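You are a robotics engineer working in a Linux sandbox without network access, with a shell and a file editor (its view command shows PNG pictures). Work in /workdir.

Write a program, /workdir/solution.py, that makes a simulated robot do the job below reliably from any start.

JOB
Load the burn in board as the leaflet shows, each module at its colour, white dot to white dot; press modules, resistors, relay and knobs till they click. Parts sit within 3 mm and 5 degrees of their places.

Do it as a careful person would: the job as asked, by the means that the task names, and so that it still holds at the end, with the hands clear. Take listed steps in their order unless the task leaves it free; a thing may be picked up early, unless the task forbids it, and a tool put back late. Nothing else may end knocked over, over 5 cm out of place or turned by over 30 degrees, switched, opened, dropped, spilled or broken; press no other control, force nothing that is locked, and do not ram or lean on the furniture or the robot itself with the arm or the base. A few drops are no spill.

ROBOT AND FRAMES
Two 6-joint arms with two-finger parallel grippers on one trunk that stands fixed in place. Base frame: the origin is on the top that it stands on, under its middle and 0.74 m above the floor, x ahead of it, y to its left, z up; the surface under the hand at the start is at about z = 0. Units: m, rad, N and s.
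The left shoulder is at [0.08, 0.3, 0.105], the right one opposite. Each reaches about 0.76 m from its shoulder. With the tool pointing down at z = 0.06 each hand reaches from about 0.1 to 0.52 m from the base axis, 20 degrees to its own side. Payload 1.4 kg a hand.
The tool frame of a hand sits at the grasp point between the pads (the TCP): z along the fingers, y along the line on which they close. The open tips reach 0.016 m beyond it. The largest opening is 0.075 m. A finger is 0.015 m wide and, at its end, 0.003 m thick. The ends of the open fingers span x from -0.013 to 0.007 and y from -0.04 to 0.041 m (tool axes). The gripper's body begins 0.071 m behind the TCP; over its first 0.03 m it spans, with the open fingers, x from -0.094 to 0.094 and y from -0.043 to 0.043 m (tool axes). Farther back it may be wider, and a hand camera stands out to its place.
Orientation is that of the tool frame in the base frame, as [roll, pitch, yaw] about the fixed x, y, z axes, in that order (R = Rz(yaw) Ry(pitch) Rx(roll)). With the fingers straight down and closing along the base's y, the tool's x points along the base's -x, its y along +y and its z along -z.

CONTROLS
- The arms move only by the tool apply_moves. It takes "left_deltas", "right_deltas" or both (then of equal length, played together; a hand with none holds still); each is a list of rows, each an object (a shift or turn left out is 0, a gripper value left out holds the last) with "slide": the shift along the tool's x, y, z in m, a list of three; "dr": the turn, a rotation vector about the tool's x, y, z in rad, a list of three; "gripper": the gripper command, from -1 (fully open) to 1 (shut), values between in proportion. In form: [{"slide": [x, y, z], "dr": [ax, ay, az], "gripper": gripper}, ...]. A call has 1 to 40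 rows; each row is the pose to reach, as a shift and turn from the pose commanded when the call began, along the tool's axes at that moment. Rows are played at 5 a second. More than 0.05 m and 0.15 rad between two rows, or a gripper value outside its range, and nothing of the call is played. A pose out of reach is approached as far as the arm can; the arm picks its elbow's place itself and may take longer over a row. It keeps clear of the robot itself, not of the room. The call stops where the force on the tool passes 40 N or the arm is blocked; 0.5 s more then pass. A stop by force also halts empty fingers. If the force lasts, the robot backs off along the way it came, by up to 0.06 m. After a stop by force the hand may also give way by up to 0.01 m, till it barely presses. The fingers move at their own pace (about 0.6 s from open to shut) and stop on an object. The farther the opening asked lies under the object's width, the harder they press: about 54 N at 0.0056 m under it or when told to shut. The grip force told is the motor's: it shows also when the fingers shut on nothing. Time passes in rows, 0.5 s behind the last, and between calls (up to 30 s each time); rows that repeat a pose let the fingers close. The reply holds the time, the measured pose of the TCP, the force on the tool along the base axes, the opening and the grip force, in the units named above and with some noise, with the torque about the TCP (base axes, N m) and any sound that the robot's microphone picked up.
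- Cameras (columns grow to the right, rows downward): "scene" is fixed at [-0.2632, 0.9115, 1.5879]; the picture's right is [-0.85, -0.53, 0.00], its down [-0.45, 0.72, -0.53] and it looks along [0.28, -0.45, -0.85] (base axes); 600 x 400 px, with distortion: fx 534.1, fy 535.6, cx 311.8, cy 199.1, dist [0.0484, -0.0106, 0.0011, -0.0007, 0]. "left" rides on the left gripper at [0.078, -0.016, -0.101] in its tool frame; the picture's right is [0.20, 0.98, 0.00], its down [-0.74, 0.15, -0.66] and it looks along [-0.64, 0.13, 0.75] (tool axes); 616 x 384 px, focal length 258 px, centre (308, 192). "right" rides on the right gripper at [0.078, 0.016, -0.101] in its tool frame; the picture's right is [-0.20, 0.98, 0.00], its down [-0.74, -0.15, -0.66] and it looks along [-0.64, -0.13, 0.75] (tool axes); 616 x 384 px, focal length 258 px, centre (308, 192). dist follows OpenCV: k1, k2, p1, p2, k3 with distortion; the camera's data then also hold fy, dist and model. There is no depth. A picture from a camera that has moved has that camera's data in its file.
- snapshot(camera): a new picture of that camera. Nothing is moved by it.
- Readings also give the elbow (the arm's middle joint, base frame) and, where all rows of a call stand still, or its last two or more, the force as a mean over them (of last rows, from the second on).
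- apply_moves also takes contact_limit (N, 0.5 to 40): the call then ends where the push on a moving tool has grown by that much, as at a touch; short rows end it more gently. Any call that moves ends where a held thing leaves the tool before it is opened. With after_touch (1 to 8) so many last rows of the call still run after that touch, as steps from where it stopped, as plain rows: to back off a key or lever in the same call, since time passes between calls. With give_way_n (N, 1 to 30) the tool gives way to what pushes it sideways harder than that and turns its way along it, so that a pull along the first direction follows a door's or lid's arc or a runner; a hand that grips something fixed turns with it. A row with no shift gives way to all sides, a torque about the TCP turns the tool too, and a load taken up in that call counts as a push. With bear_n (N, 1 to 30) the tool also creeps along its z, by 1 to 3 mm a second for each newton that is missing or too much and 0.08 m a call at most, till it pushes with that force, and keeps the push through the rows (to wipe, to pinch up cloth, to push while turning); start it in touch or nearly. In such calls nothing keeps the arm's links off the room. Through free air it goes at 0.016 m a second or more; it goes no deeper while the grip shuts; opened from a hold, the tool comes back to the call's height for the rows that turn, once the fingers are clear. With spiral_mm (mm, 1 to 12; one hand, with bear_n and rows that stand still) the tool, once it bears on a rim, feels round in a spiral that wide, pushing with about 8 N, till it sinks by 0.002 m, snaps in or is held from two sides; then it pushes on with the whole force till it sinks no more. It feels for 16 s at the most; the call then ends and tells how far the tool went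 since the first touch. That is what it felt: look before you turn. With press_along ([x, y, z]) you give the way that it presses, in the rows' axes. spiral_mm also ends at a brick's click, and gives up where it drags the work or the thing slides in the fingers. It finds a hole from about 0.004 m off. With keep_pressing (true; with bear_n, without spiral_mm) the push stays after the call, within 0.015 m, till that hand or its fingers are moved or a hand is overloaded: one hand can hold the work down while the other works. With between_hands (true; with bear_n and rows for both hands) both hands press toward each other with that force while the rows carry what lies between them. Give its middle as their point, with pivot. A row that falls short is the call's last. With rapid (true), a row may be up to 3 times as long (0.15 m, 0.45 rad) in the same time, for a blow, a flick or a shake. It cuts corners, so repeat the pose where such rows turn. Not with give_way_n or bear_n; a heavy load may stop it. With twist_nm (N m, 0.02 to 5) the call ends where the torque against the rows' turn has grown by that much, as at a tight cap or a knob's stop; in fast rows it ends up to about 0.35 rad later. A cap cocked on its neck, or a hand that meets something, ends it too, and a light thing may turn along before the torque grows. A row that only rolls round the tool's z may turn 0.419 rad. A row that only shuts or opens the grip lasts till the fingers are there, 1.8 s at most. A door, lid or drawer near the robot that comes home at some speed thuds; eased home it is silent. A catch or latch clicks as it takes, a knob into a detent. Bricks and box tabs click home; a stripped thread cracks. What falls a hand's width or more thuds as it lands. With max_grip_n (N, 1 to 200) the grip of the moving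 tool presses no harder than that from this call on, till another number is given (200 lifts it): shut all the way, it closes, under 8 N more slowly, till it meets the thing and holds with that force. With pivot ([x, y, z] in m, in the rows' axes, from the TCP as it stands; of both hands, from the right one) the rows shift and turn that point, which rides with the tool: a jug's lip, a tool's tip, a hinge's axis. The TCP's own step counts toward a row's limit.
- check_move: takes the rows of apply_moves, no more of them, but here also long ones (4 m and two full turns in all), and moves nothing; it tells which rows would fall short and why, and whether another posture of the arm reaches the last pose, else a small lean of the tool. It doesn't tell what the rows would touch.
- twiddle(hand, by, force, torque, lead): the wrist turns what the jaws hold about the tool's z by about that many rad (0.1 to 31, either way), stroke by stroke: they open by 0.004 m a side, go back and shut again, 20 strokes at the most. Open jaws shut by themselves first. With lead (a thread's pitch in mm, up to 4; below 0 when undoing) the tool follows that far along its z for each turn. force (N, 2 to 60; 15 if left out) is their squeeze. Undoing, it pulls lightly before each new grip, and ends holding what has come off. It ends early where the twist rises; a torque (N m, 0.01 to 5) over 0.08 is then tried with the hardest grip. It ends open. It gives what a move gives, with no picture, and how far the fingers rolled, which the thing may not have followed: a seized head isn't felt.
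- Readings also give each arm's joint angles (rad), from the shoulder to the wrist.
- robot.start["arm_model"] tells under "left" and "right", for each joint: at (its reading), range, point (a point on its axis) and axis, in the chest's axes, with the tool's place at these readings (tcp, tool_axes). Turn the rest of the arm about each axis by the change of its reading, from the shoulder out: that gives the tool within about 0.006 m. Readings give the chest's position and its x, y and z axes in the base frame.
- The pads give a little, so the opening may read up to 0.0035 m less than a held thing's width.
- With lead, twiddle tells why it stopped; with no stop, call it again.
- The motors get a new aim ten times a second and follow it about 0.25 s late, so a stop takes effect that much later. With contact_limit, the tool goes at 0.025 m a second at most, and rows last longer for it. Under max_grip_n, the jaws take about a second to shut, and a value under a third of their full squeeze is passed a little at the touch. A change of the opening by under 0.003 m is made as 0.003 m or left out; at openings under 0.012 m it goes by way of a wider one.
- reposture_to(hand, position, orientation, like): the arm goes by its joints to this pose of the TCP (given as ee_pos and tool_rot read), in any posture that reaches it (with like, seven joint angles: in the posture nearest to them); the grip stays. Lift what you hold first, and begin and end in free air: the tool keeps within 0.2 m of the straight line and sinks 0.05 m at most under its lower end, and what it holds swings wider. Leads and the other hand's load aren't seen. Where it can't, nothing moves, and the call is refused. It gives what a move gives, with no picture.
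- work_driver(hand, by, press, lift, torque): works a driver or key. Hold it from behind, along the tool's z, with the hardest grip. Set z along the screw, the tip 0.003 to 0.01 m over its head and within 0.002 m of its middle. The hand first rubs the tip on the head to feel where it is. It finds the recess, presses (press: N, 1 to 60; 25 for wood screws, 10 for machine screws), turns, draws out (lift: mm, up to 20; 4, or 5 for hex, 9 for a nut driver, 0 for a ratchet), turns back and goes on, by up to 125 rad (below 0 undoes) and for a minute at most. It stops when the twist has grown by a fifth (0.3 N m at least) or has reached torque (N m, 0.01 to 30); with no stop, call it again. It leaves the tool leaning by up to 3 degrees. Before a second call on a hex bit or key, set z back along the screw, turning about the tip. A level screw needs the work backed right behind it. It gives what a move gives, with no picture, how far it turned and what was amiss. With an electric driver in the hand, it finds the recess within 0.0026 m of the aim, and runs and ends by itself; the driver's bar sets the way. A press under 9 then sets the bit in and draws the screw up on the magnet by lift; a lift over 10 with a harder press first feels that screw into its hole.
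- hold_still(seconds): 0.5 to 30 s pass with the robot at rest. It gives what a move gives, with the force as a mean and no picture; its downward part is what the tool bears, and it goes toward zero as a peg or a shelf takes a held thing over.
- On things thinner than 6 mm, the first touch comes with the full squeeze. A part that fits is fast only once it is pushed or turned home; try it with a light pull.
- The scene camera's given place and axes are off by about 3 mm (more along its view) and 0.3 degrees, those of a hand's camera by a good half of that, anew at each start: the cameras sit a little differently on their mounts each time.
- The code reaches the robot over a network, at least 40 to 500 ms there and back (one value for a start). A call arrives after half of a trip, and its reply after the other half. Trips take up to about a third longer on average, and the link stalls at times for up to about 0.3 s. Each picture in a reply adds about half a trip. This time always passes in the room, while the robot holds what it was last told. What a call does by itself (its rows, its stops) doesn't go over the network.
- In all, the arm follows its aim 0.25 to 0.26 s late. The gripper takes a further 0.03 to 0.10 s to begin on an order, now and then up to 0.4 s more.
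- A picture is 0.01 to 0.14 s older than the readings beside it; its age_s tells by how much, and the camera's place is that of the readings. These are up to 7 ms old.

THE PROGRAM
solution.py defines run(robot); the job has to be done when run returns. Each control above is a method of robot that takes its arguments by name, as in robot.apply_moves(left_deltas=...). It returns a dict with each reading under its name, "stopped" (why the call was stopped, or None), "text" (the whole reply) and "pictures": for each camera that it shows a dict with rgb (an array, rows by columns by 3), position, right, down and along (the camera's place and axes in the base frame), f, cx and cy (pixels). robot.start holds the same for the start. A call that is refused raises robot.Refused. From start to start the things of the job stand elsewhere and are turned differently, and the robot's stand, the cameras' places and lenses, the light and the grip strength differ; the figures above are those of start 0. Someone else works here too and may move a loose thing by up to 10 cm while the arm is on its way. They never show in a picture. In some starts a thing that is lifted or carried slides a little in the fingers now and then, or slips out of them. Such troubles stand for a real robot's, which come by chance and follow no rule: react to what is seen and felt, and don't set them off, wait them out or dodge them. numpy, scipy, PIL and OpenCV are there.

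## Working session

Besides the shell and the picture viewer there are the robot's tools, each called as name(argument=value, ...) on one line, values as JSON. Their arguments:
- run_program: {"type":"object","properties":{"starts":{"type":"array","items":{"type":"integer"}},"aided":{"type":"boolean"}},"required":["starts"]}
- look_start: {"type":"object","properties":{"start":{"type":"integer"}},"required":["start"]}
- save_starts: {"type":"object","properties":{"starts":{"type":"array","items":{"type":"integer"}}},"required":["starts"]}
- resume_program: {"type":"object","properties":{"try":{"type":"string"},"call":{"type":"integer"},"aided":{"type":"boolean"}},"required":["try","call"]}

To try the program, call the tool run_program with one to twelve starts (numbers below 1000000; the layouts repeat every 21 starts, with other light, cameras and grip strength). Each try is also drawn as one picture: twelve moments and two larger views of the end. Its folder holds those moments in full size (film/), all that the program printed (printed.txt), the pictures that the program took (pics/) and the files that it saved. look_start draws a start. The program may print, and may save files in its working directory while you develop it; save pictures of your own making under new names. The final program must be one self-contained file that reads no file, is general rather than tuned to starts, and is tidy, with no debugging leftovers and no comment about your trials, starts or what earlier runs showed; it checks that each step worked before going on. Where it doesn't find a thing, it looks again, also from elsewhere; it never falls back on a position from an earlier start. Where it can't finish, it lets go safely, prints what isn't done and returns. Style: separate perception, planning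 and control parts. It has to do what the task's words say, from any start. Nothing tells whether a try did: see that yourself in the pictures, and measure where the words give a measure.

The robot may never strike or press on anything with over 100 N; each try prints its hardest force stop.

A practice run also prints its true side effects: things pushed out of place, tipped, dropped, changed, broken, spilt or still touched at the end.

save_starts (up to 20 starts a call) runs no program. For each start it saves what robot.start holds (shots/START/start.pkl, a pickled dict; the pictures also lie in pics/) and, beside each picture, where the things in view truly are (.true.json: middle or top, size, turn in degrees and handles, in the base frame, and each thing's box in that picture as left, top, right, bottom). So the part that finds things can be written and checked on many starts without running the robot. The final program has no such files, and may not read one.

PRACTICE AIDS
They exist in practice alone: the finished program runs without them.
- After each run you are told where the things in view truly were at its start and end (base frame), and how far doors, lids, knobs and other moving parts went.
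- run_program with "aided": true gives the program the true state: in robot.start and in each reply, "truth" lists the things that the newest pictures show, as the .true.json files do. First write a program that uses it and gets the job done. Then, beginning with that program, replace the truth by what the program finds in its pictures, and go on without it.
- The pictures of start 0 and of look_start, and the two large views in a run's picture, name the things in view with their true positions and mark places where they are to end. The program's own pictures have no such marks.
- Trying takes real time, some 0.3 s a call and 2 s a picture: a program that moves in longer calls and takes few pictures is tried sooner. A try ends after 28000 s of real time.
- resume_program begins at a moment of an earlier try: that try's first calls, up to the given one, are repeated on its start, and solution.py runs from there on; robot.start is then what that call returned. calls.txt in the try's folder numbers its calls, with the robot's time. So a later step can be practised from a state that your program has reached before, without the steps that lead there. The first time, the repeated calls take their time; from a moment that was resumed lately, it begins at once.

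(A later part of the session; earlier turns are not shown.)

```bash
cd /workdir; cat src/p3_kinematics.py src/p4_vision.py
```

```text
# ======================================================================================
# Kinematics
# ======================================================================================

JOINT_LOW = np.array([-2.5, -1.53, 0.035, -1.535, -1.535, -2.059])
JOINT_HIGH = np.array([2.5, 2.059, 3.054, 1.535, 1.535, 2.059])
SHOULDER, UPPER_ARM, FOREARM, WRIST = 0.02, 0.264, (0.245, 0.06), 0.074
LINKS = [((0, 0, 0), 2, 0.0), ((SHOULDER, 0, 0), 1, 0.0), ((0, 0, UPPER_ARM), 1, -np.pi / 2),
         ((FOREARM[0], 0, FOREARM[1]), 1, -np.pi / 2), ((0, 0, -WRIST), 0, 0.0), ((0, 0, 0), 2, 0.0)]
DOWN = np.diag([-1.0, 1, -1, 1])
WRIST_TO_TOOL = shift(-0.044, 0, -0.1663) @ DOWN
ARM_BASE = {hand: np.array([0.06, 0.3 * SIDE[hand], 0.105]) for hand in HANDS}
CAMERA_MOUNT = {"left": from_vector([0.078, -0.016, -0.1012, -0.599, -0.4875, 1.304]),
                "right": from_vector([0.0777, 0.016, -0.102, -0.514, -0.632, 1.690])}


def chain(hand, angles):
    """The tool's pose, a point on each joint's axis and the axes, for one set of angles or a stack."""
    T, points, axes = pose(None, ARM_BASE[hand]), [], []
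    for k, (offset, axis, zero) in enumerate(LINKS):
        T = T @ pose(None, offset) @ turn(axis, angles[..., k] + zero)
        points.append(T[..., :3, 3])
        axes.append(T[..., :3, axis])
    return T @ WRIST_TO_TOOL, np.stack(points, -2), np.stack(axes, -2)


def joint_angles(hand, T):
    """The angles that give a tool pose with the elbow up; NaN where it is too far."""
    wrist = T @ inverse(WRIST_TO_TOOL)
    centre = wrist[..., :3, 3] - ARM_BASE[hand]
    pan = heading(centre)
    M = turn(2, -pan) @ wrist
    pitch = np.arctan2(M[..., 0, 2], M[..., 2, 2])
    out = np.hypot(centre[..., 0], centre[..., 1]) - SHOULDER + WRIST * np.sin(pitch)
    high = centre[..., 2] + WRIST * np.cos(pitch)
    forearm = np.hypot(*FOREARM)
    cosine = (out ** 2 + high ** 2 - UPPER_ARM ** 2 - forearm ** 2) / (2 * UPPER_ARM * forearm)
    bend = np.arccos(np.where(np.abs(cosine) < 0.99, cosine, np.nan))
    lift = np.arctan2(out, high) - np.arctan2(forearm * np.sin(bend), UPPER_ARM + forearm * cosine)
    elbow = bend + np.arctan2(FOREARM[1], FOREARM[0])
    return np.stack([pan, lift, elbow, pitch - lift - elbow + np.pi, np.arcsin(np.clip(-M[..., 1, 2], -1, 1)),
                     np.arctan2(M[..., 1, 0], M[..., 1, 1])], axis=-1)


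def joint_room(angles):
    """How far the angles are from the nearest limit; an outstretched elbow counts as one."""
    room = np.minimum(angles - JOINT_LOW, JOINT_HIGH - angles).min(-1)
    return np.nan_to_num(np.minimum(room, (angles[..., 2] - 0.5) / 4), nan=-1)


def body_room(hand, angles):
    """How much farther the hand is from its own arm's base and upper arm than the robot wants it to be."""
    tool, joints, _ = chain(hand, angles)
    points = apply(tool, np.array([CAMERA_MOUNT[hand][:3, 3], (-0.03, 0, -0.05), (-0.044, 0, -0.13)]))
    rooms = []
    for a, b, wanted in ((joints[..., :1, :] * (1, 1, 0), joints[..., :1, :], mm(96, 120, 105)),
                         (joints[..., 1:2, :], joints[..., 2:3, :], mm(75, 112, 92))):
        share = np.clip(((points - a) * (b - a)).sum(-1) / np.square(b - a).sum(-1), 0, 1)
        rooms.append((np.linalg.norm(points - a - share[..., None] * (b - a), axis=-1) - wanted).min(-1))
    return np.nan_to_num(np.minimum(*rooms), nan=-1)


def point_jacobian(hand, angles, point):
    """How a point that rides with the tool moves for each joint, one row a joint."""
    _, points, axes = chain(hand, angles)
    return np.cross(axes, point[..., None, :] - points)


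def weight_torques(hand, angles):
    """Roughly the torque that the arm's own weight puts on each joint."""
    tool, points, axes = chain(hand, angles)
    upper, fore, wrist = ((points[..., k, :] + points[..., k + 1, :]) / 2 for k in (1, 2, 3))
    gripper = (tool @ (-0.04, 0, -0.09, 1))[..., :3]
    masses = [(1.2, upper, 1), (1.0, fore, 2), (0.45, wrist, 3), (0.4, points[..., 4, :], 4), (0.7, gripper, 5)]
    return sum(-9.81 * mass * np.cross(axes, centre[..., None, :] - points)[..., 2] * (np.arange(6) <= last)
               for mass, centre, last in masses)


def arm_shape(hand, angles, with_hand=True):
    """Rough solids round an arm's links."""
    tool, points, axes = chain(hand, angles)
    shape = Shape()
    for a, b in zip(points[1:3], points[2:4]):
        along = unit(b - a)
        frame = 0.042 * np.array([along, axes[1], np.cross(along, axes[1])])
        shape.solid([(b if u > 0 else a) + (u, v, w) @ frame for u, v, w in itertools.product((-1, 1), repeat=3)])
    if with_hand:
        shape.solid(apply(tool, mm(*itertools.product((-100, 105), (-65, 65), (-270, 18)))))
    return shape


class Calibration:
    """How an arm truly stands for given readings.

    The rows of terms are: each joint's zero error, its give per N m, its backlash, and small moves of
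    the arm's base and of its flange. sense tells which way each joint last turned, from -1 to 1.
    """

    USUAL = np.array([[0] * 6, [0, 1, 2, 10, 10, 0], [-2.5, -1, -1, -1, -2, -1], [0] * 6, [0] * 6]) * 1e-3
    SPREAD = np.array([[30, 30, 30, 50, 50, 50], [1, 1, 2, 6, 6, 1], [1.5] * 6, [1, 1, 1, 2, 2, 2],
                       [0.5, 0.5, 0.5, 3, 3, 3]]) * 1e-3

    def __init__(self, hand):
        self.hand = hand
        self.terms = self.USUAL.copy()
        self.refused = []

    def allows(self, angles):
        """Whether postures are clear of the arm itself and unlike those that the robot has refused."""
        good = body_room(self.hand, angles) > 0
        for refused in self.refused:
            good &= np.abs(angles - refused).max(-1) > 0.2
        return good

    def slack(self, weight, sense):
        return self.terms[0] + self.terms[1] * weight + self.terms[2] * sense

    def ends(self):
        base = pose(None, ARM_BASE[self.hand])
        return base @ from_vector(self.terms[3]) @ inverse(base), from_vector(self.terms[4])

    def tool(self, angles, sense=0.0, weight=None):
        weight = weight_torques(self.hand, angles) if weight is None else weight
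        base, flange = self.ends()
        return base @ chain(self.hand, angles + self.slack(weight, sense))[0] @ flange

    def angles(self, T, sense=0.0):
        """The readings at which the tool truly has this pose."""
        base, flange = self.ends()
        true = joint_angles(self.hand, inverse(base) @ T @ inverse(flange))
        return true - self.slack(weight_torques(self.hand, true), sense)


@dataclass
class Sighting:
    """The board's pose in a tool's frame, with the arm's readings at that moment."""
    hand: str
    angles: np.ndarray
    sense: np.ndarray
    board: np.ndarray
    whitening: np.ndarray


def calibrate(calibrations, sightings, board, rounds=3):
    """Fits both arms' terms and the level board's pose to all sightings; returns the board's pose."""
    state = np.concatenate([[*board[:3, 3], heading(board[:3, 0])]] + [calibrations[h].terms.ravel() for h in HANDS])
    usual = np.concatenate([state[:2], [BOARD_TOP, state[3]]] + [Calibration.USUAL.ravel()] * 2)
    scale = np.concatenate([[1, 1, 0.1 * MM, 10]] + [Calibration.SPREAD.ravel()] * 2)
    groups = []
    for hand in HANDS:
        own = [s for s in sightings if s.hand == hand]
        if own:
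            angles, sense, seen, whitening = (np.array([getattr(s, name) for s in own])
                                              for name in ("angles", "sense", "board", "whitening"))
            groups.append((hand, angles, sense, weight_torques(hand, angles), seen, whitening))

    def misses(x):
        for hand, terms in zip(HANDS, x[4:].reshape(2, 5, 6)):
            calibrations[hand].terms = terms
        back = inverse(planar(x[0], x[1], x[3], x[2]))
        return np.concatenate([(whitening @ to_vector(back @ calibrations[hand].tool(a, s, w) @ seen)[..., None])[..., 0]
                               for hand, a, s, w, seen, whitening in groups])

    for k in range(rounds):
        miss = misses(state)
        trust = np.repeat(1 / (1 + np.square(miss).mean(1) / (4.0 * 8 ** (rounds - 1 - k))), 6)
        J = np.array([(misses(state + step) - miss).ravel() for step in np.eye(len(state)) * 1e-6]).T / 1e-6
        state = state - np.linalg.solve(J.T @ (J * trust[:, None]) + np.diag(scale ** -2),
                                        J.T @ (trust * miss.ravel()) + (state - usual) / scale ** 2)
    misses(state)
    return planar(state[0], state[1], state[3], state[2])

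# ======================================================================================
# Perception
# ======================================================================================

class View:
    """A picture with its camera, its colour maps and the solids of the hand that took it."""

    def __init__(self, picture, gain=1.0, hand=None, hand_pose=None):
        self.picture = picture
        self.rgb = cv2.GaussianBlur(picture["rgb"] * np.float32(gain), (0, 0), 0.6)
        self.focal = np.array([picture["f"], picture.get("fy", picture["f"])])
        self.centre = np.array([picture["cx"], picture["cy"]]) - 0.5
        self.size = np.array(self.rgb.shape[1::-1])
        self.camera = camera_pose(picture)
        self.maps = {}
        self.free = np.pad(np.ones(self.size[::-1] - 2, np.float32), 1)
        self.own_solids = []
        if hand is not None:
            self.own_solids = moved_planes(hand.planes, hand_pose)
            for corners in hand.hulls:
                self.cover(apply(hand_pose, corners))

    def pixels(self, local):
        return local[..., :2] / np.maximum(local[..., 2:], 1e-3) * self.focal + self.centre

    def project(self, points):
        return self.pixels(apply(inverse(self.camera), points))

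    def on_plane(self, pixels, height):
        """Where the rays through these pixels meet a level plane."""
        flat = (np.atleast_2d(pixels) - self.centre) / self.focal
        rays = np.c_[flat, np.ones(len(flat))] @ self.camera[:3, :3].T
        eye = self.camera[:3, 3]
        return eye + rays * ((height - eye[2]) / np.minimum(rays[:, 2], -1e-3))[:, None]

    def open_to(self, local, border=4):
        """Which points, given in the camera's frame, are in the picture and not behind the hand."""
        uv = self.pixels(local)
        inside = (local[:, 2] > 0.02) & (uv > border).all(1) & (uv < self.size - border).all(1)
        inside[inside] = ~hidden(local[inside], np.zeros(3), self.own_solids, -0.8 * MM)
        return inside

    def sees(self, points, border=4):
        return self.open_to(apply(inverse(self.camera), np.atleast_2d(points)), border)

    def evidence(self, colour, blur=1.0):
        """A map that is 1 where the colour shows, -1 where it does not and 0 where nothing is known."""
        if (colour, blur) not in self.maps:
            signed = (2 * COLOUR_MAPS[colour](*cv2.split(self.rgb)) - 1) * self.free
            self.maps[colour, blur] = cv2.GaussianBlur(signed.astype(np.float32), (0, 0), blur)
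        return self.maps[colour, blur]

    def cover(self, corners):
        """Leaves out of the colour maps what lies behind a solid, given by its corners in the camera's frame."""
        outline = cv2.convexHull(self.pixels(corners).astype(np.float32)).round().astype(np.int32)
        cv2.fillConvexPoly(self.free, outline, 0)
        cv2.polylines(self.free, [outline], True, 0, 3)


def camera_pose(picture):
    u, _, v = np.linalg.svd(np.array([picture["right"], picture["down"], picture["along"]], float).T)
    return pose(u @ v, picture["position"])


def sample(image, uv):
    """Bilinear samples of an image at an array of pixel positions."""
    flat = uv.reshape(-1, 2).astype(np.float32)
    padded = np.resize(flat, (len(flat) // 1000 + 1, 1000, 2)) if len(flat) else np.zeros((1, 1, 2), np.float32)
    values = cv2.remap(image, padded, None, cv2.INTER_LINEAR, borderMode=cv2.BORDER_REPLICATE)
    return values.reshape(-1, *image.shape[2:])[:len(flat)].reshape(*uv.shape[:-1], *image.shape[2:])


def ramp(x, low, high):
    return np.clip((x - low) / (high - low), 0, 1)


def visible_edges(view, shape, T, blockers=None):
    """The edge samples that show when the shape stands at T in the camera's frame."""
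    edges = shape.edges
    eye = inverse(T)[:3, 3]
    sight = unit(eye - edges[:, :3])
    first, second = (edges[:, 6:9] * sight).sum(1), (edges[:, 9:12] * sight).sum(1)
    shown = np.where(edges[:, 17] > 0, first * second < 0, np.maximum(first, second) > 0.12)
    edges = edges[shown]
    edges = edges[view.open_to(apply(T, edges[:, :3]))]
    edges = edges[~hidden(edges[:, :3], eye, shape.planes)]
    if blockers is not None and len(blockers):
        edges = edges[~hidden(apply(T, edges[:, :3]), np.zeros(3), blockers, -0.3 * MM)]
    return edges


def edge_normals(view, edges, T):
    """Pixel positions of edge samples and their outward normals in the picture."""
    local = apply(T, edges[:, :3])
    uv = view.pixels(local)
    along = unit(view.pixels(local + edges[:, 3:6] @ T[:3, :3].T * 1e-4) - uv)
    normal = along[:, ::-1] * (1, -1)
    outward = view.pixels(local + edges[:, 12:15] @ T[:3, :3].T * 1e-4) - uv
    return uv, normal * np.where((normal * outward).sum(1) < 0, -1, 1)[:, None]


def measure_edges(view, edges, T, reach):
    """Seeks each edge across its line; gives the pixel found, the normal and the edge's strength."""
    uv, normal = edge_normals(view, edges, T)
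    offsets = np.arange(-reach - 1, reach + 1.1, 0.5)
    across = uv[:, None] + normal[:, None] * offsets[:, None]
    aside = (normal[:, ::-1] * (1, -1))[:, None]
    profile = sum(sample(view.rgb, across + aside * k) for k in (-0.9, 0, 0.9)) / 3
    slope = profile[:, 2:] - profile[:, :-2]
    step = edges[:, 15:16]
    strength = np.where(step == 0, np.linalg.norm(slope, axis=2), np.maximum(slope.sum(2) * step, 0) / 3 ** 0.5)
    before, middle, after = strength[:, :-2], strength[:, 1:-1], strength[:, 2:]
    offsets = offsets[2:-2]
    peaks = (middle >= before) & (middle > after)
    merit = peaks * np.sqrt(middle) * np.exp(-0.5 * (offsets / (0.7 * reach)) ** 2)
    pick = np.arange(len(uv)), merit.argmax(1)
    bend = np.minimum(before[pick] - 2 * middle[pick] + after[pick], -1e-6)
    offset = offsets[pick[1]] + 0.25 * np.clip((before[pick] - after[pick]) / bend, -1, 1)
    return uv + normal * offset[:, None], normal, middle[pick] * peaks[pick]


def edge_jacobian(view, points, normal, T):
    """How far each edge moves across its line for a small move of the shape in its own frame."""
    local = apply(T, points)
    scaled = normal * view.focal / local[:, 2:]
    pull = np.c_[scaled, -(scaled * local[:, :2]).sum(1) / local[:, 2]] @ T[:3, :3]
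    return np.hstack([pull, np.cross(points, pull)])


@dataclass
class Fit:
    pose: np.ndarray
    quality: float
    count: int
    information: np.ndarray
    match: float = 0.0


def fit_edges(view, shape, T, prior, blockers=None, reaches=(3, 2, 1.5), anchor=None):
    """Refines a shape's pose in the camera's frame until its edges lie on the picture's.

    prior is the information matrix of the anchor pose, for moves in the shape's own frame.
    """
    anchor = T if anchor is None else anchor
    edges = visible_edges(view, shape, T, blockers)
    if len(edges) < 12:
        return Fit(T, 0.0, 0, np.zeros((6, 6)))
    for reach in reaches:
        found, normal, strength = measure_edges(view, edges, T, reach)
        trust = ramp(strength, 3, 14)
        for _ in range(4):
            miss = ((found - view.pixels(apply(T, edges[:, :3]))) * normal).sum(1)
            weight = trust / (1 + (miss / (0.3 * reach)) ** 2) ** 2 / (0.8 * reach) ** 2
            J = edge_jacobian(view, edges[:, :3], normal, T)
            information = J.T @ (J * weight[:, None])
            pull = J.T @ (weight * miss) - prior @ to_vector(inverse(anchor) @ T)
            T = T @ from_vector(np.linalg.solve(information + prior, pull))
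    agree = trust * np.exp(-0.5 * (miss / 0.6) ** 2)
    return Fit(T, float(agree.mean()), int(agree.sum()), information)


def colour_score(view, shape, poses, blur=1.0):
    """For each pose in the camera's frame: pixels that agree with the shape's colours less those that don't, and all that show."""
    rotation, place = poses[:, :3, :3].astype(np.float32), poses[:, None, :3, 3].astype(np.float32)
    score, shown = np.zeros(len(poses)), np.zeros(len(poses))
    for colour, patches in shape.patches.items():
        patches = patches.astype(np.float32)
        local = patches[:, :3] @ rotation.transpose(0, 2, 1) + place
        facing = np.maximum(-((patches[:, 3:6] @ rotation.transpose(0, 2, 1)) * local).sum(2), 0)
        area = patches[:, 6] * facing * view.focal.prod() / np.maximum(local[..., 2], 0.05) ** 3
        uv = view.pixels(local)
        area *= sample(view.free, uv)
        score += (area * sample(view.evidence(colour, blur), uv)).sum(1)
        shown += np.abs(area).sum(1)
    return score, shown


def search_pose(view, shape, T, root, rounds=7, count=160, blurs=(2.0, 1.0)):
    """Narrows a cloud of poses round T down to those that match the colours best.

    The columns of root are independent moves, in the shape's frame, of one standard deviation each.
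    """
    rng = np.random.default_rng(0)
    size = root.shape[1]
    mean, scatter = np.zeros(size), np.eye(size)
    for k in range(rounds):
        draws = mean + rng.standard_normal((count, size)) @ np.linalg.cholesky(scatter).T
        draws[0] = mean
        score, shown = colour_score(view, shape, T @ from_vector(draws @ root.T), blurs[k * len(blurs) // rounds])
        score = score - 0.004 * np.median(shown) * np.square(draws).sum(1)
        best = draws[np.argsort(-score)[:count // 8]]
        mean = best.mean(0)
        scatter = 0.85 * np.atleast_2d(np.cov(best.T)) + 0.15 * scatter + 1e-6 * np.eye(size)
    return T @ from_vector(root @ mean)


def green_map(r, g, b):
    return ramp((g - np.maximum(r, b)) / (g + 10), 0.02, 0.16)


def socket_map(r, g, b):
    warm = ramp((r - np.maximum(g, b)) / (r + 10), -0.14, -0.04)
    return warm * ramp(cv2.erode(np.maximum(r, g), np.ones((3, 3))), 95, 65)


def red_map(r, g, b):
    return ramp((r - np.maximum(g, b)) / (r + 10), 0.29, 0.43)


def pink_map(r, g, b):
    return ramp((r - g) / (r + 10), 0.08, 0.18) * ramp((b - g) / (r + 10), -0.06, -0.01)


def blue_map(r, g, b):
    return ramp((b - (r + g) / 2) / (b + 10), 0.25, 0.39)


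def yellow_map(r, g, b):
    return ramp((np.minimum(r, g) - b) / (r + 10), 0.22, 0.4) * ramp(r / (g + 5), 0.85, 1.0)


def white_map(r, g, b):
    """1 on lit white or bare metal, a half on the greys that these have in shade."""
    level = np.maximum(r, g) + 10
    blueness = (b - r) / level
    plain = ramp(np.abs(r - g) / level, 0.23, 0.14) * ramp((g - b) / level, 0.3, 0.2)
    lit, shaded = ramp(g, 100, 125) * ramp(blueness, 0.22, 0.14), ramp(g, 45, 65) * ramp(blueness, 0.14, 0.06)
    return plain * np.maximum(lit, shaded / 2)


def black_map(r, g, b):
    level = np.maximum(np.maximum(r, g), b)
    tint = (level - np.minimum(np.minimum(r, g), b)) / (level + 10)
    return np.maximum(ramp(level, 48, 30), ramp(tint, 0.16, 0.09) * ramp(level, 100, 72))


COLOUR_MAPS = {"green": green_map, "socket": socket_map, "red": red_map, "pink": pink_map, "blue": blue_map,
               "yellow": yellow_map, "white": white_map, "black": black_map}
```

```bash
cd /workdir; cat src/p5_perceive.py src/p5b_parts.py
```

```text
class HandView(View):
    """A picture from a hand's camera, with the readings of its arm."""

    def __init__(self, picture, arm, angles):
        self.picture, self.arm, self.hand = picture, arm, arm.hand
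        self.angles, self.sense, self.opening = angles, arm.sense.copy(), arm.opening
        self.renew()

    def renew(self):
        """Takes the colour balance and the camera's pose from what is now known of the arm."""
        self.mount = self.arm.mount
        super().__init__(self.picture, self.arm.gain, hand_shape(round(self.opening / MM)), inverse(self.mount))
        self.place()

    def place(self):
        self.tool = self.arm.calibration.tool(self.angles, self.sense)
        self.camera = self.tool @ self.mount


def colour_balance(views):
    """The gains that give the bench its usual colour in a camera's pictures."""
    points = bench_grid(0.01)[12:50, 22:-22].reshape(-1, 3)
    colours = np.vstack([sample(view.picture["rgb"], view.project(points[view.sees(points)])) for view in views])
    red, green, blue = colours.T.astype(float)
    bench = colours[(blue > 0.97 * red) & (blue > 0.97 * green) & (blue < 1.9 * red) & (blue > 45)]
    return BENCH_COLOUR / np.median(bench, axis=0) if len(bench) > 100 else np.ones(3)


def fit_mount(views):
    """Where the camera sits on the tool, from the outline of the open fingers in its pictures."""
    nominal = inverse(CAMERA_MOUNT[views[0].hand])
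    prior = adjoint(nominal).T @ spread(*mm(2, 2, 2, 3, 3, 3)) @ adjoint(nominal)
    moves = []
    for view in views:
        bare, fingers = View(view.picture), Shape()
        fingers.edges = hand_shape(round(view.opening / MM, 1)).edges
        fits = [fit_edges(bare, fingers, nominal @ shift(x, y), prior, reaches=(9, 6, 4, 3, 2, 1.5), anchor=nominal)
                for x, y in mm((0, 0), (0, -2), (0, 2), (-3, 0), (3, 0))]
        best = max(fits, key=lambda fit: fit.quality)
        if best.quality > 0.7:
            moves.append(to_vector(inverse(nominal) @ best.pose))
    return inverse(nominal @ from_vector(np.median(moves, axis=0))) if moves else inverse(nominal)


def bench_grid(cell):
    """Level points all over the bench, in rows along x and columns along y."""
    x, y = np.mgrid[-0.02:0.78:cell, -0.62:0.62:cell]
    return np.stack([x, y, 0 * x], axis=-1)


def from_above(view, colour, grid, height, blur=1.0):
    """A colour's evidence laid on a level grid at this height."""
    local = apply(inverse(view.camera), grid + height * UP)
    return sample(view.evidence(colour, blur), view.pixels(local)) * (local[..., 2] > 0.03)


def camera_doubt(T, shift_sigma, turn_sigma):
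    """Moves in the frame of a thing, at T in the camera's frame, that stand for errors of the camera's pose."""
    return adjoint(inverse(T)) @ np.diag([shift_sigma] * 3 + [turn_sigma] * 3)


def fit_board(view, guess, blockers=None, reaches=(4, 3, 2, 1.5)):
    return fit_edges(view, BOARD, guess, spread(*[0.02] * 3, *[0.2] * 3), blockers, reaches)


def board_is_sure(fit, least=120):
    return fit.quality > 0.62 and fit.count > least


def search_board(view, guess, slack, blockers=None):
    """Fits the board near a guess, in the camera's frame, that may be off by slack times a few millimetres."""
    root = np.hstack([np.diag([2 * MM, 2 * MM, 0, 0, 0, 0.006])[:, [0, 1, 5]], camera_doubt(guess, MM, 0.007)]) * slack
    rng, best = np.random.default_rng(0), fit_board(view, guess, blockers)
    for attempt in range(6):
        if best.quality > 0.72:
            break
        start = guess @ from_vector(root @ rng.standard_normal(9) * 0.7 * (attempt > 0))
        near = search_pose(view, BOARD, start, root, rounds=12, count=160, blurs=(5, 3, 2, 1))
        best = max(best, fit_board(view, near, blockers, (5, 4, 3, 2, 1.5, 1.5)), key=lambda fit: fit.quality)
    if slack > 2 and board_is_sure(best):
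        others = [fit_board(view, best.pose @ shift(x), blockers, (2, 1.5)) for x in (COLUMNS[:2] - COLUMNS[1::-1])]
        best = max([best] + others, key=lambda fit: fit.quality)
    return best


def find_board(view):
    """Seeks the board all over the bench in one picture; gives its fit, or None."""
    cell, size = 6 * MM, 29
    grid = bench_grid(cell)
    seen = {colour: from_above(view, colour, grid, BOARD_TOP, 2.0).astype(np.float32) for colour in BOARD.patches}
    peaks = []
    for yaw in np.arange(0, 360, 6) * DEG:
        score = 0
        for colour, patches in BOARD.patches.items():
            cells = np.round(apply(turn(2, yaw), patches[:, :3])[:, :2] / cell).astype(int) + size
            kernel = np.zeros((2 * size + 1, 2 * size + 1), np.float32)
            np.add.at(kernel, tuple(cells.T), 1)
            score = score + cv2.filter2D(seen[colour], -1, kernel, borderType=cv2.BORDER_CONSTANT)
        peaks.append((score.max(), *grid.reshape(-1, 3)[score.argmax(), :2], yaw))
    best = max(peaks)
    if best[0] < 0.12 * sum(len(patches) for patches in BOARD.patches.values()):
        return None
    opposite = max(peak for peak in peaks if np.cos(peak[3] - best[3]) < -0.9)
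    fits = [search_board(view, inverse(view.camera) @ planar(x, y, yaw, BOARD_TOP), 4) for _, x, y, yaw in (best, opposite)]
    best = max(fits, key=lambda fit: fit.quality)
    return best if best.quality > 0.7 and best.count > 400 else None


def sighting(view, fit):
    """What a fit of the board tells about its arm, allowing for what the arm's model cannot hold."""
    seen = view.mount @ fit.pose
    doubt = camera_doubt(seen, 0.4 * MM, 0.0015)
    covariance = 4 * np.linalg.inv(fit.information + spread(*[0.1] * 6)) + doubt @ doubt.T
    return Sighting(view.hand, view.angles, view.sense, seen, np.linalg.inv(np.linalg.cholesky(covariance)))


@dataclass(eq=False)
class Part:
    kind: Kind
    pose: np.ndarray
    merit: float
    votes: np.ndarray = 0.0
    seated: bool = False

    def goals(self, place):
        """The poses in which it would be rightly at a place, as far as its print has been read."""
        return place @ self.kind.same_use @ inverse(self.kind.same_look[np.argmax(self.votes)])


@dataclass(eq=False)
class Seat:
    """Where a part belongs, in the board's frame."""
    name: str
    kind: Kind
    pose: np.ndarray
    part: Part = None


def board_seats(views):
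    """The seats in the leaflet's order; the modules' colours are read from the patches before their sockets."""
    sockets = list(itertools.product(ROWS, COLUMNS))
    redness = np.zeros(len(sockets))
    for view, fit in views:
        for k, (y, x) in enumerate(sockets):
            points = np.c_[rectangle(x + PATCH_OFFSET, y + MARK_OFFSET, 9 * MM, 3 * MM), np.zeros(4)]
            local = apply(fit.pose, points)
            shown = view.open_to(local) & ~hidden(points, inverse(fit.pose)[:3, 3], BOARD.planes)
            redness[k] += shown @ sample(view.evidence("red") - view.evidence("blue"), view.pixels(local))
    colours = ["red" if value > np.median(redness) else "blue" for value in redness]
    places = [("resistor", x, RESISTOR_ROW, SOCKET_FLOOR) for x in COLUMNS]
    places += [("relay", RELAY_COLUMN, RESISTOR_ROW, SOCKET_FLOOR)]
    places += [(f"{colour} module", x, y, SOCKET_FLOOR) for colour, (y, x) in zip(colours, sockets)]
    places += [("heat sink", 0, y, POST_SHOULDER) for y in ROWS]
    places += [("knob", x, y, POST_SHOULDER + 5 * MM) for y in ROWS for x in (-POST_COLUMN, POST_COLUMN)]
    return [Seat(f"{name} {1 + [other[0] for other in places[:k]].count(name)}", KINDS[name], shift(x, y, z + KINDS[name].half[2]))
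            for k, (name, x, y, z) in enumerate(places)]


class Scene:
    """What is known of the bench and the things on it."""

    def __init__(self, arms):
        self.arms = arms
        self.bench, self.slack = shift(0.34), 0.1
        self.board = self.leaflet = self.mat = None
        self.parts, self.board_views = [], []
        self.surveyed = False

    def fixtures(self):
        things = [(STAND, np.eye(4)), (surroundings_shape(self.slack), self.bench)]
        things += [(BOARD, self.board), (LEAFLET, self.leaflet), (MAT, self.mat)]
        return [(shape, T) for shape, T in things if T is not None]

    def things(self, without=None):
        return self.fixtures() + [(part.kind.shape, part.pose) for part in self.parts if part is not without]

    def blockers(self, view, T, radius, things):
        """The solids, in the camera's frame, that may hide a thing of this radius at T."""
        eye, back = view.camera[:3, 3], inverse(view.camera)
        ray = eye + np.linspace(0, 1, 40)[:, None] * (T[:3, 3] - eye)
        planes = np.concatenate([moved_planes(shape.planes, at) for shape, at in things])
        outside = (planes[..., :3] @ ray.T + planes[..., 3:]).max(1).min(1)
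        return moved_planes(planes[outside < radius], back)

    def support(self, point):
        """The height of what a loose part would lie on here."""
        for shape, T in ((BOARD, self.board), (MAT, self.mat)):
            if T is not None and (np.abs(apply(inverse(T), point)[:2]) < np.abs(np.vstack(shape.hulls)).max(0)[:2]).all():
                return BOARD_TOP + 5 * MM if shape is BOARD else MAT_TOP
        return 0.0


class TopView:
    """Several pictures laid together on the bench, each counting where it shows the most detail."""

    CELL = 3 * MM

    def __init__(self, scene, views):
        self.views, self.grid = views, bench_grid(self.CELL)
        self.solids = {view: solids_round(scene, view) for view in views}
        coarse = self.grid[1::3, 1::3] + 0.01 * UP
        self.details = [cv2.resize(self.detail(view, coarse.reshape(-1, 3)).reshape(coarse.shape[:2]),
                                   self.grid.shape[1::-1]) for view in views]

    def detail(self, view, points):
        """Pixels per mm with which a view shows level faces at these points; 0 where it does not."""
        sight = view.camera[:3, 3] - points
        distance = np.linalg.norm(sight, axis=1)
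        shown = view.sees(points)
        shown[shown] = ~hidden(points[shown], view.camera[:3, 3], self.solids[view], -6 * MM)
        return (shown * view.focal[0] * MM / distance * np.sqrt(np.maximum(sight[:, 2] / distance, 0))).astype(np.float32)

    def evidence(self, colour, height):
        weights = [detail ** 4 for detail in self.details]
        total = sum(weight * from_above(view, colour, self.grid, height) for view, weight in zip(self.views, weights))
        return (total / (sum(weights) + 0.2 ** 4)).astype(np.float32)

    def matches(self, shape, yaws, height=0.0):
        """For each cell, the best agreement of a level shape that stands there, from -1 to 1, and its yaw."""
        patches = {colour: rows[rows[:, 5] > 0.5] for colour, rows in shape.patches.items()}
        size = int(max(np.linalg.norm(rows[:, :2], axis=1).max() for rows in patches.values()) / self.CELL) + 2
        layers = [(self.evidence(colour, height + z), rows[rows[:, 2].round(2) == z])
                  for colour, rows in patches.items() for z in np.unique(rows[:, 2].round(2))]
        scores = []
        for yaw in yaws:
            score = 0
            for seen, rows in layers:
                kernel = np.zeros((2 * size + 1, 2 * size + 1), np.float32)
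                cells = np.round(apply(turn(2, yaw), rows[:, :3])[:, :2] / self.CELL).astype(int) + size
                np.add.at(kernel, tuple(cells.T), rows[:, 6])
                score = score + cv2.filter2D(seen, -1, kernel, borderType=cv2.BORDER_CONSTANT)
            scores.append(score)
        total = sum(np.abs(rows[:, 6]).sum() for _, rows in layers)
        return np.max(scores, axis=0) / total, yaws[np.argmax(scores, axis=0)]

    def best_match(self, shape, yaws, least):
        score, yaw = self.matches(shape, yaws)
        cell = np.unravel_index(score.argmax(), score.shape)
        return planar(*self.grid[cell][:2], yaw[cell]) if score[cell] > least else None

    def peaks(self, score, least, apart):
        """The cells where a score is greatest within some distance, the best first."""
        size = 2 * int(apart / self.CELL) + 1
        cells = np.argwhere((score >= cv2.dilate(score, np.ones((size, size)))) & (score > least))
        return sorted(map(tuple, cells), key=lambda cell: -score[cell])

    def best_views(self, points, count):
        merit = np.array([self.detail(view, points).mean() * (self.detail(view, points) > 0).mean() ** 2 for view in self.views])
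        return [self.views[k] for k in np.argsort(-merit)[:count] if merit[k] > 0.2]


def solids_round(scene, view):
    """The robot's own solids and the leaflet, in the base frame, as they stood for a view."""
    shapes = [(STAND, np.eye(4)), (arm_shape(view.hand, view.angles, False), np.eye(4))]
    shapes += [(arm_shape(hand, angles), np.eye(4)) for hand, angles in view.others.items()]
    shapes += [(LEAFLET, scene.leaflet)] if scene.leaflet is not None else []
    return np.concatenate([moved_planes(shape.planes, T) for shape, T in shapes])


def level_doubt(T, across, up, tilt, yaw):
    """Independent errors of a pose along the base's axes, as moves in its own frame."""
    return np.kron(np.eye(2), T[:3, :3].T) @ np.diag([across, across, up, tilt, tilt, yaw])


def fit_part(view, kind, guess, root, blockers=None):
    """Fits a part near a guess in the camera's frame; root holds the guess's errors as columns."""
    prior, fits = np.linalg.inv(root @ root.T + 1e-10 * np.eye(6)), []
    starts = [(search_pose(view, kind.shape, guess, root), (3, 2, 1.5, 1.5)), (guess, (5, 4, 3, 2, 1.5, 1.5))]
    if kind.name == "heat sink":
        starts += [(T @ shift(y=y), reaches) for T, reaches in starts for y in mm(-9, -4.5, 4.5, 9)]
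    for start, reaches in starts:
        fit = fit_edges(view, kind.shape, start, prior, blockers, reaches, anchor=guess)
        score, shown = colour_score(view, kind.shape, fit.pose[None])
        fit.match = float(score[0] / max(shown[0], 30))
        fits.append(fit)
    return max(fits, key=merit)


def resting(kind, faces, point, support, yaws):
    """Poses of a part that lies at a point with one of these faces up."""
    tops = np.abs(faces[:, 2, :3]) @ kind.half
    return (pose(None, np.c_[np.tile(point[:2], (len(tops), 1)), support + tops])[:, None] @ turn(2, yaws) @ faces[:, None]).reshape(-1, 4, 4)


def fit_lying(view, kind, point, support, blockers):
    """Fits a part that lies somehow within a centimetre or so of a point."""
    offsets = pose(None, mm(*itertools.product((-8, -4, 0, 4, 8), (-8, -4, 0, 4, 8), (0,))))
    lying = (offsets[:, None] @ resting(kind, kind.lies, point, support, np.arange(0, 360, 15) * DEG)).reshape(-1, 4, 4)
    score = colour_score(view, kind.shape, inverse(view.camera) @ lying, 1.5)[0]
    fits = []
    while len(fits) < 3 and np.isfinite(score.max()):
        T = lying[score.argmax()]
        fits.append(fit_part(view, kind, inverse(view.camera) @ T, level_doubt(T, 3 * MM, 3 * MM, 0.1, 0.15), blockers))
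        score[gap(T @ kind.same_look[:, None], lying)[1].min(0) < 0.45] = -np.inf
    return max(fits, key=merit)


SURE = 1.15


def merit(fit):
    return fit.quality + fit.match


def touches(part, point, margin):
    """Whether a point lies over or under a part, or nearly."""
    column = np.c_[np.tile(point[:2], (12, 1)), np.linspace(0, 0.07, 12)]
    return (np.abs(apply(inverse(part.pose), column)) < part.kind.half + margin).all(1).any()


def candidates(scene, top, kind):
    """Places on the bench where the colours hint at a part of this kind, each with a yaw, the likeliest first."""
    if kind.name == "heat sink":
        score, yaws = top.matches(kind.shape, np.arange(0, 180, 2) * DEG, kind.half[2])
        cells = top.peaks(score, -0.1, 0.02)
    else:
        seen, size = top.evidence(kind.colour, kind.half.min() * 1.5), np.median(kind.half) / top.CELL
        if "module" in kind.name:
            seen = cv2.morphologyEx(seen, cv2.MORPH_CLOSE, cv2.getStructuringElement(cv2.MORPH_ELLIPSE, (9, 9)))
        score = cv2.GaussianBlur(seen, (0, 0), 0.75 * size) - cv2.GaussianBlur(seen, (0, 0), 2.2 * size)
        cells, yaws = top.peaks(score, 0.2, 0.012), 0 * score
    for cell in cells:
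        x, y, _ = top.grid[cell] - scene.bench[:3, 3]
        if x < BENCH_BACK and abs(y) < BENCH_SIDE - 0.02 and scene.support(top.grid[cell]) <= MAT_TOP:
            if not any(touches(part, top.grid[cell], 3 * MM) for part in scene.parts):
                yield top.grid[cell], yaws[cell]


def find_parts(scene, top, kind):
    """Loose parts of a kind that are not known yet, the surest first."""
    found = []
    for point, yaw in itertools.islice(candidates(scene, top, kind), kind.count + 6):
        fits = []
        for view in top.best_views(point + mm((0, 0, 20), (15, 0, 5), (-15, 0, 5), (0, 15, 5), (0, -15, 5)), 2):
            blockers = scene.blockers(view, pose(None, point), kind.half.max() * 1.5, scene.things())
            if kind.name == "heat sink":
                T = planar(*point[:2], yaw, kind.half[2])
                fit = fit_part(view, kind, inverse(view.camera) @ T, level_doubt(T, 4 * MM, 1.5 * MM, 0.01, 0.03), blockers)
            else:
                fit = fit_lying(view, kind, point, scene.support(point), blockers)
            fits.append(Part(kind, view.camera @ fit.pose, merit(fit)))
        found += sorted(fits, key=lambda part: -part.merit)[:1]
    kept = []
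    for part in sorted(found, key=lambda part: -part.merit):
        if not any(touches(other, part.pose[:3, 3], 3 * MM) for other in scene.parts + kept):
            kept.append(part)
    return kept


def print_votes(view, kind, T, blockers):
    """For each way round that a part at T, in the camera's frame, could be: how far the picture speaks for it."""
    votes = np.zeros(len(kind.same_look))
    if kind.print_frame is None:
        return votes
    along, across = np.meshgrid(np.linspace(-1, 1, 21), (-2.3, -1.9, -0.5, 0, 0.5, 1.9, 2.3))
    points = np.c_[along.ravel() * kind.print_half[0], across.ravel() * kind.print_half[1], 0 * along.ravel()]
    for k, face in enumerate(T @ kind.same_look @ kind.print_frame):
        local = apply(face, points)
        facing = -face[:3, 2] @ unit(face[:3, 3])
        shown = (view.open_to(local) & ~hidden(local, np.zeros(3), blockers)).reshape(along.shape).all(0)
        if facing > 0.25 and shown.mean() > 0.4:
            rows = sample(view.rgb, view.pixels(local)).sum(1).reshape(along.shape)[:, shown].mean(1)
            darkness = 1 - rows[2:5].mean() / min(rows[:2].mean(), rows[5:].mean())
            detail = view.focal[0] * MM / np.linalg.norm(face[:3, 3]) * facing
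            votes[k] = np.clip(darkness / 0.04 - 1, -1, 2) * ramp(detail, 0.25, 0.9) * shown.mean()
    return votes


def refit_loose(scene, view, part, doubt=3 * MM):
    """Fits a loose part near where it is thought to be; gives the fit, with its pose in the camera's frame."""
    blockers = scene.blockers(view, part.pose, part.kind.half.max() * 1.5, scene.things(part))
    corners = apply(part.pose, np.array(list(itertools.product((-1, 1), repeat=3))) * (part.kind.half + 4 * MM))
    uneven = np.ptp([scene.support(corner) for corner in corners]) > 0 or gap(part.pose, levelled(part.pose))[1] > 0.05
    long = part.kind.half.max() / (20 * MM)
    root = level_doubt(part.pose, doubt, 3 * MM if uneven else 1.5 * MM, (0.12 if uneven else 0.012) / long ** 0.5, doubt / (40 * MM) / long)
    fit = fit_part(view, part.kind, inverse(view.camera) @ part.pose, root, blockers)
    if merit(fit) > SURE:
        part.votes = part.votes + print_votes(view, part.kind, fit.pose, blockers)
    return fit


def laid_down(scene, kind, T):
    """The pose of a part that lies flat on what is under it, if T is nearly that; else T."""
    flat = levelled(T)
    flat[2, 3] = scene.support(T[:3, 3]) + np.abs(flat[2, :3]) @ kind.half
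    return flat if gap(flat, T)[0] < 4 * MM and gap(flat, T)[1] * kind.half.max() < 1.5 * MM else T


def fit_held(view, kind, held):
    """Fits a part between the fingers; held is its likely pose in the tool's frame."""
    fits = []
    for slide in (1, 3):
        pivot = apply(inverse(held), (0, 0, 10 * MM))
        swing = 0.03 if kind.name == "heat sink" else 0.06
        doubt = np.diag([1.5 * MM * slide, 0.7 * MM, 1.5 * MM * slide, 0.01, swing * slide, 0.01])
        root = adjoint(pose(held[:3, :3].T, pivot)) @ doubt
        fits.append(fit_part(view, kind, inverse(view.mount) @ held, root))
        if merit(fits[-1]) > SURE + 0.15:
            break
    return max(fits, key=merit)


def fit_loaded_board(scene, view, held=None, slack=1.0):
    """Fits the board with what is already on it; held is a part in the hand, with its pose in the camera's frame."""
    back = inverse(view.camera)
    solids = [(part.kind.shape, back @ part.pose) for part in scene.parts if part.seated] + ([held] if held else [])
    blockers = np.concatenate([moved_planes(shape.planes, T) for shape, T in solids]) if solids else None
    return search_board(view, back @ scene.board, slack, blockers)


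def fit_seated(scene, view, part, board):
    """Fits a part at its seat; board is the board's pose in the camera's frame."""
    placed = board @ inverse(scene.board)
    things = [(BOARD, scene.board)] + [(other.kind.shape, other.pose) for other in scene.parts if other.seated and other is not part]
    blockers = np.concatenate([moved_planes(shape.planes, placed @ T) for shape, T in things])
    return fit_part(view, part.kind, placed @ part.pose, level_doubt(part.pose, 0.5 * MM, 3 * MM, 0.4 * MM / part.kind.half.max(), 0.01), blockers)
```

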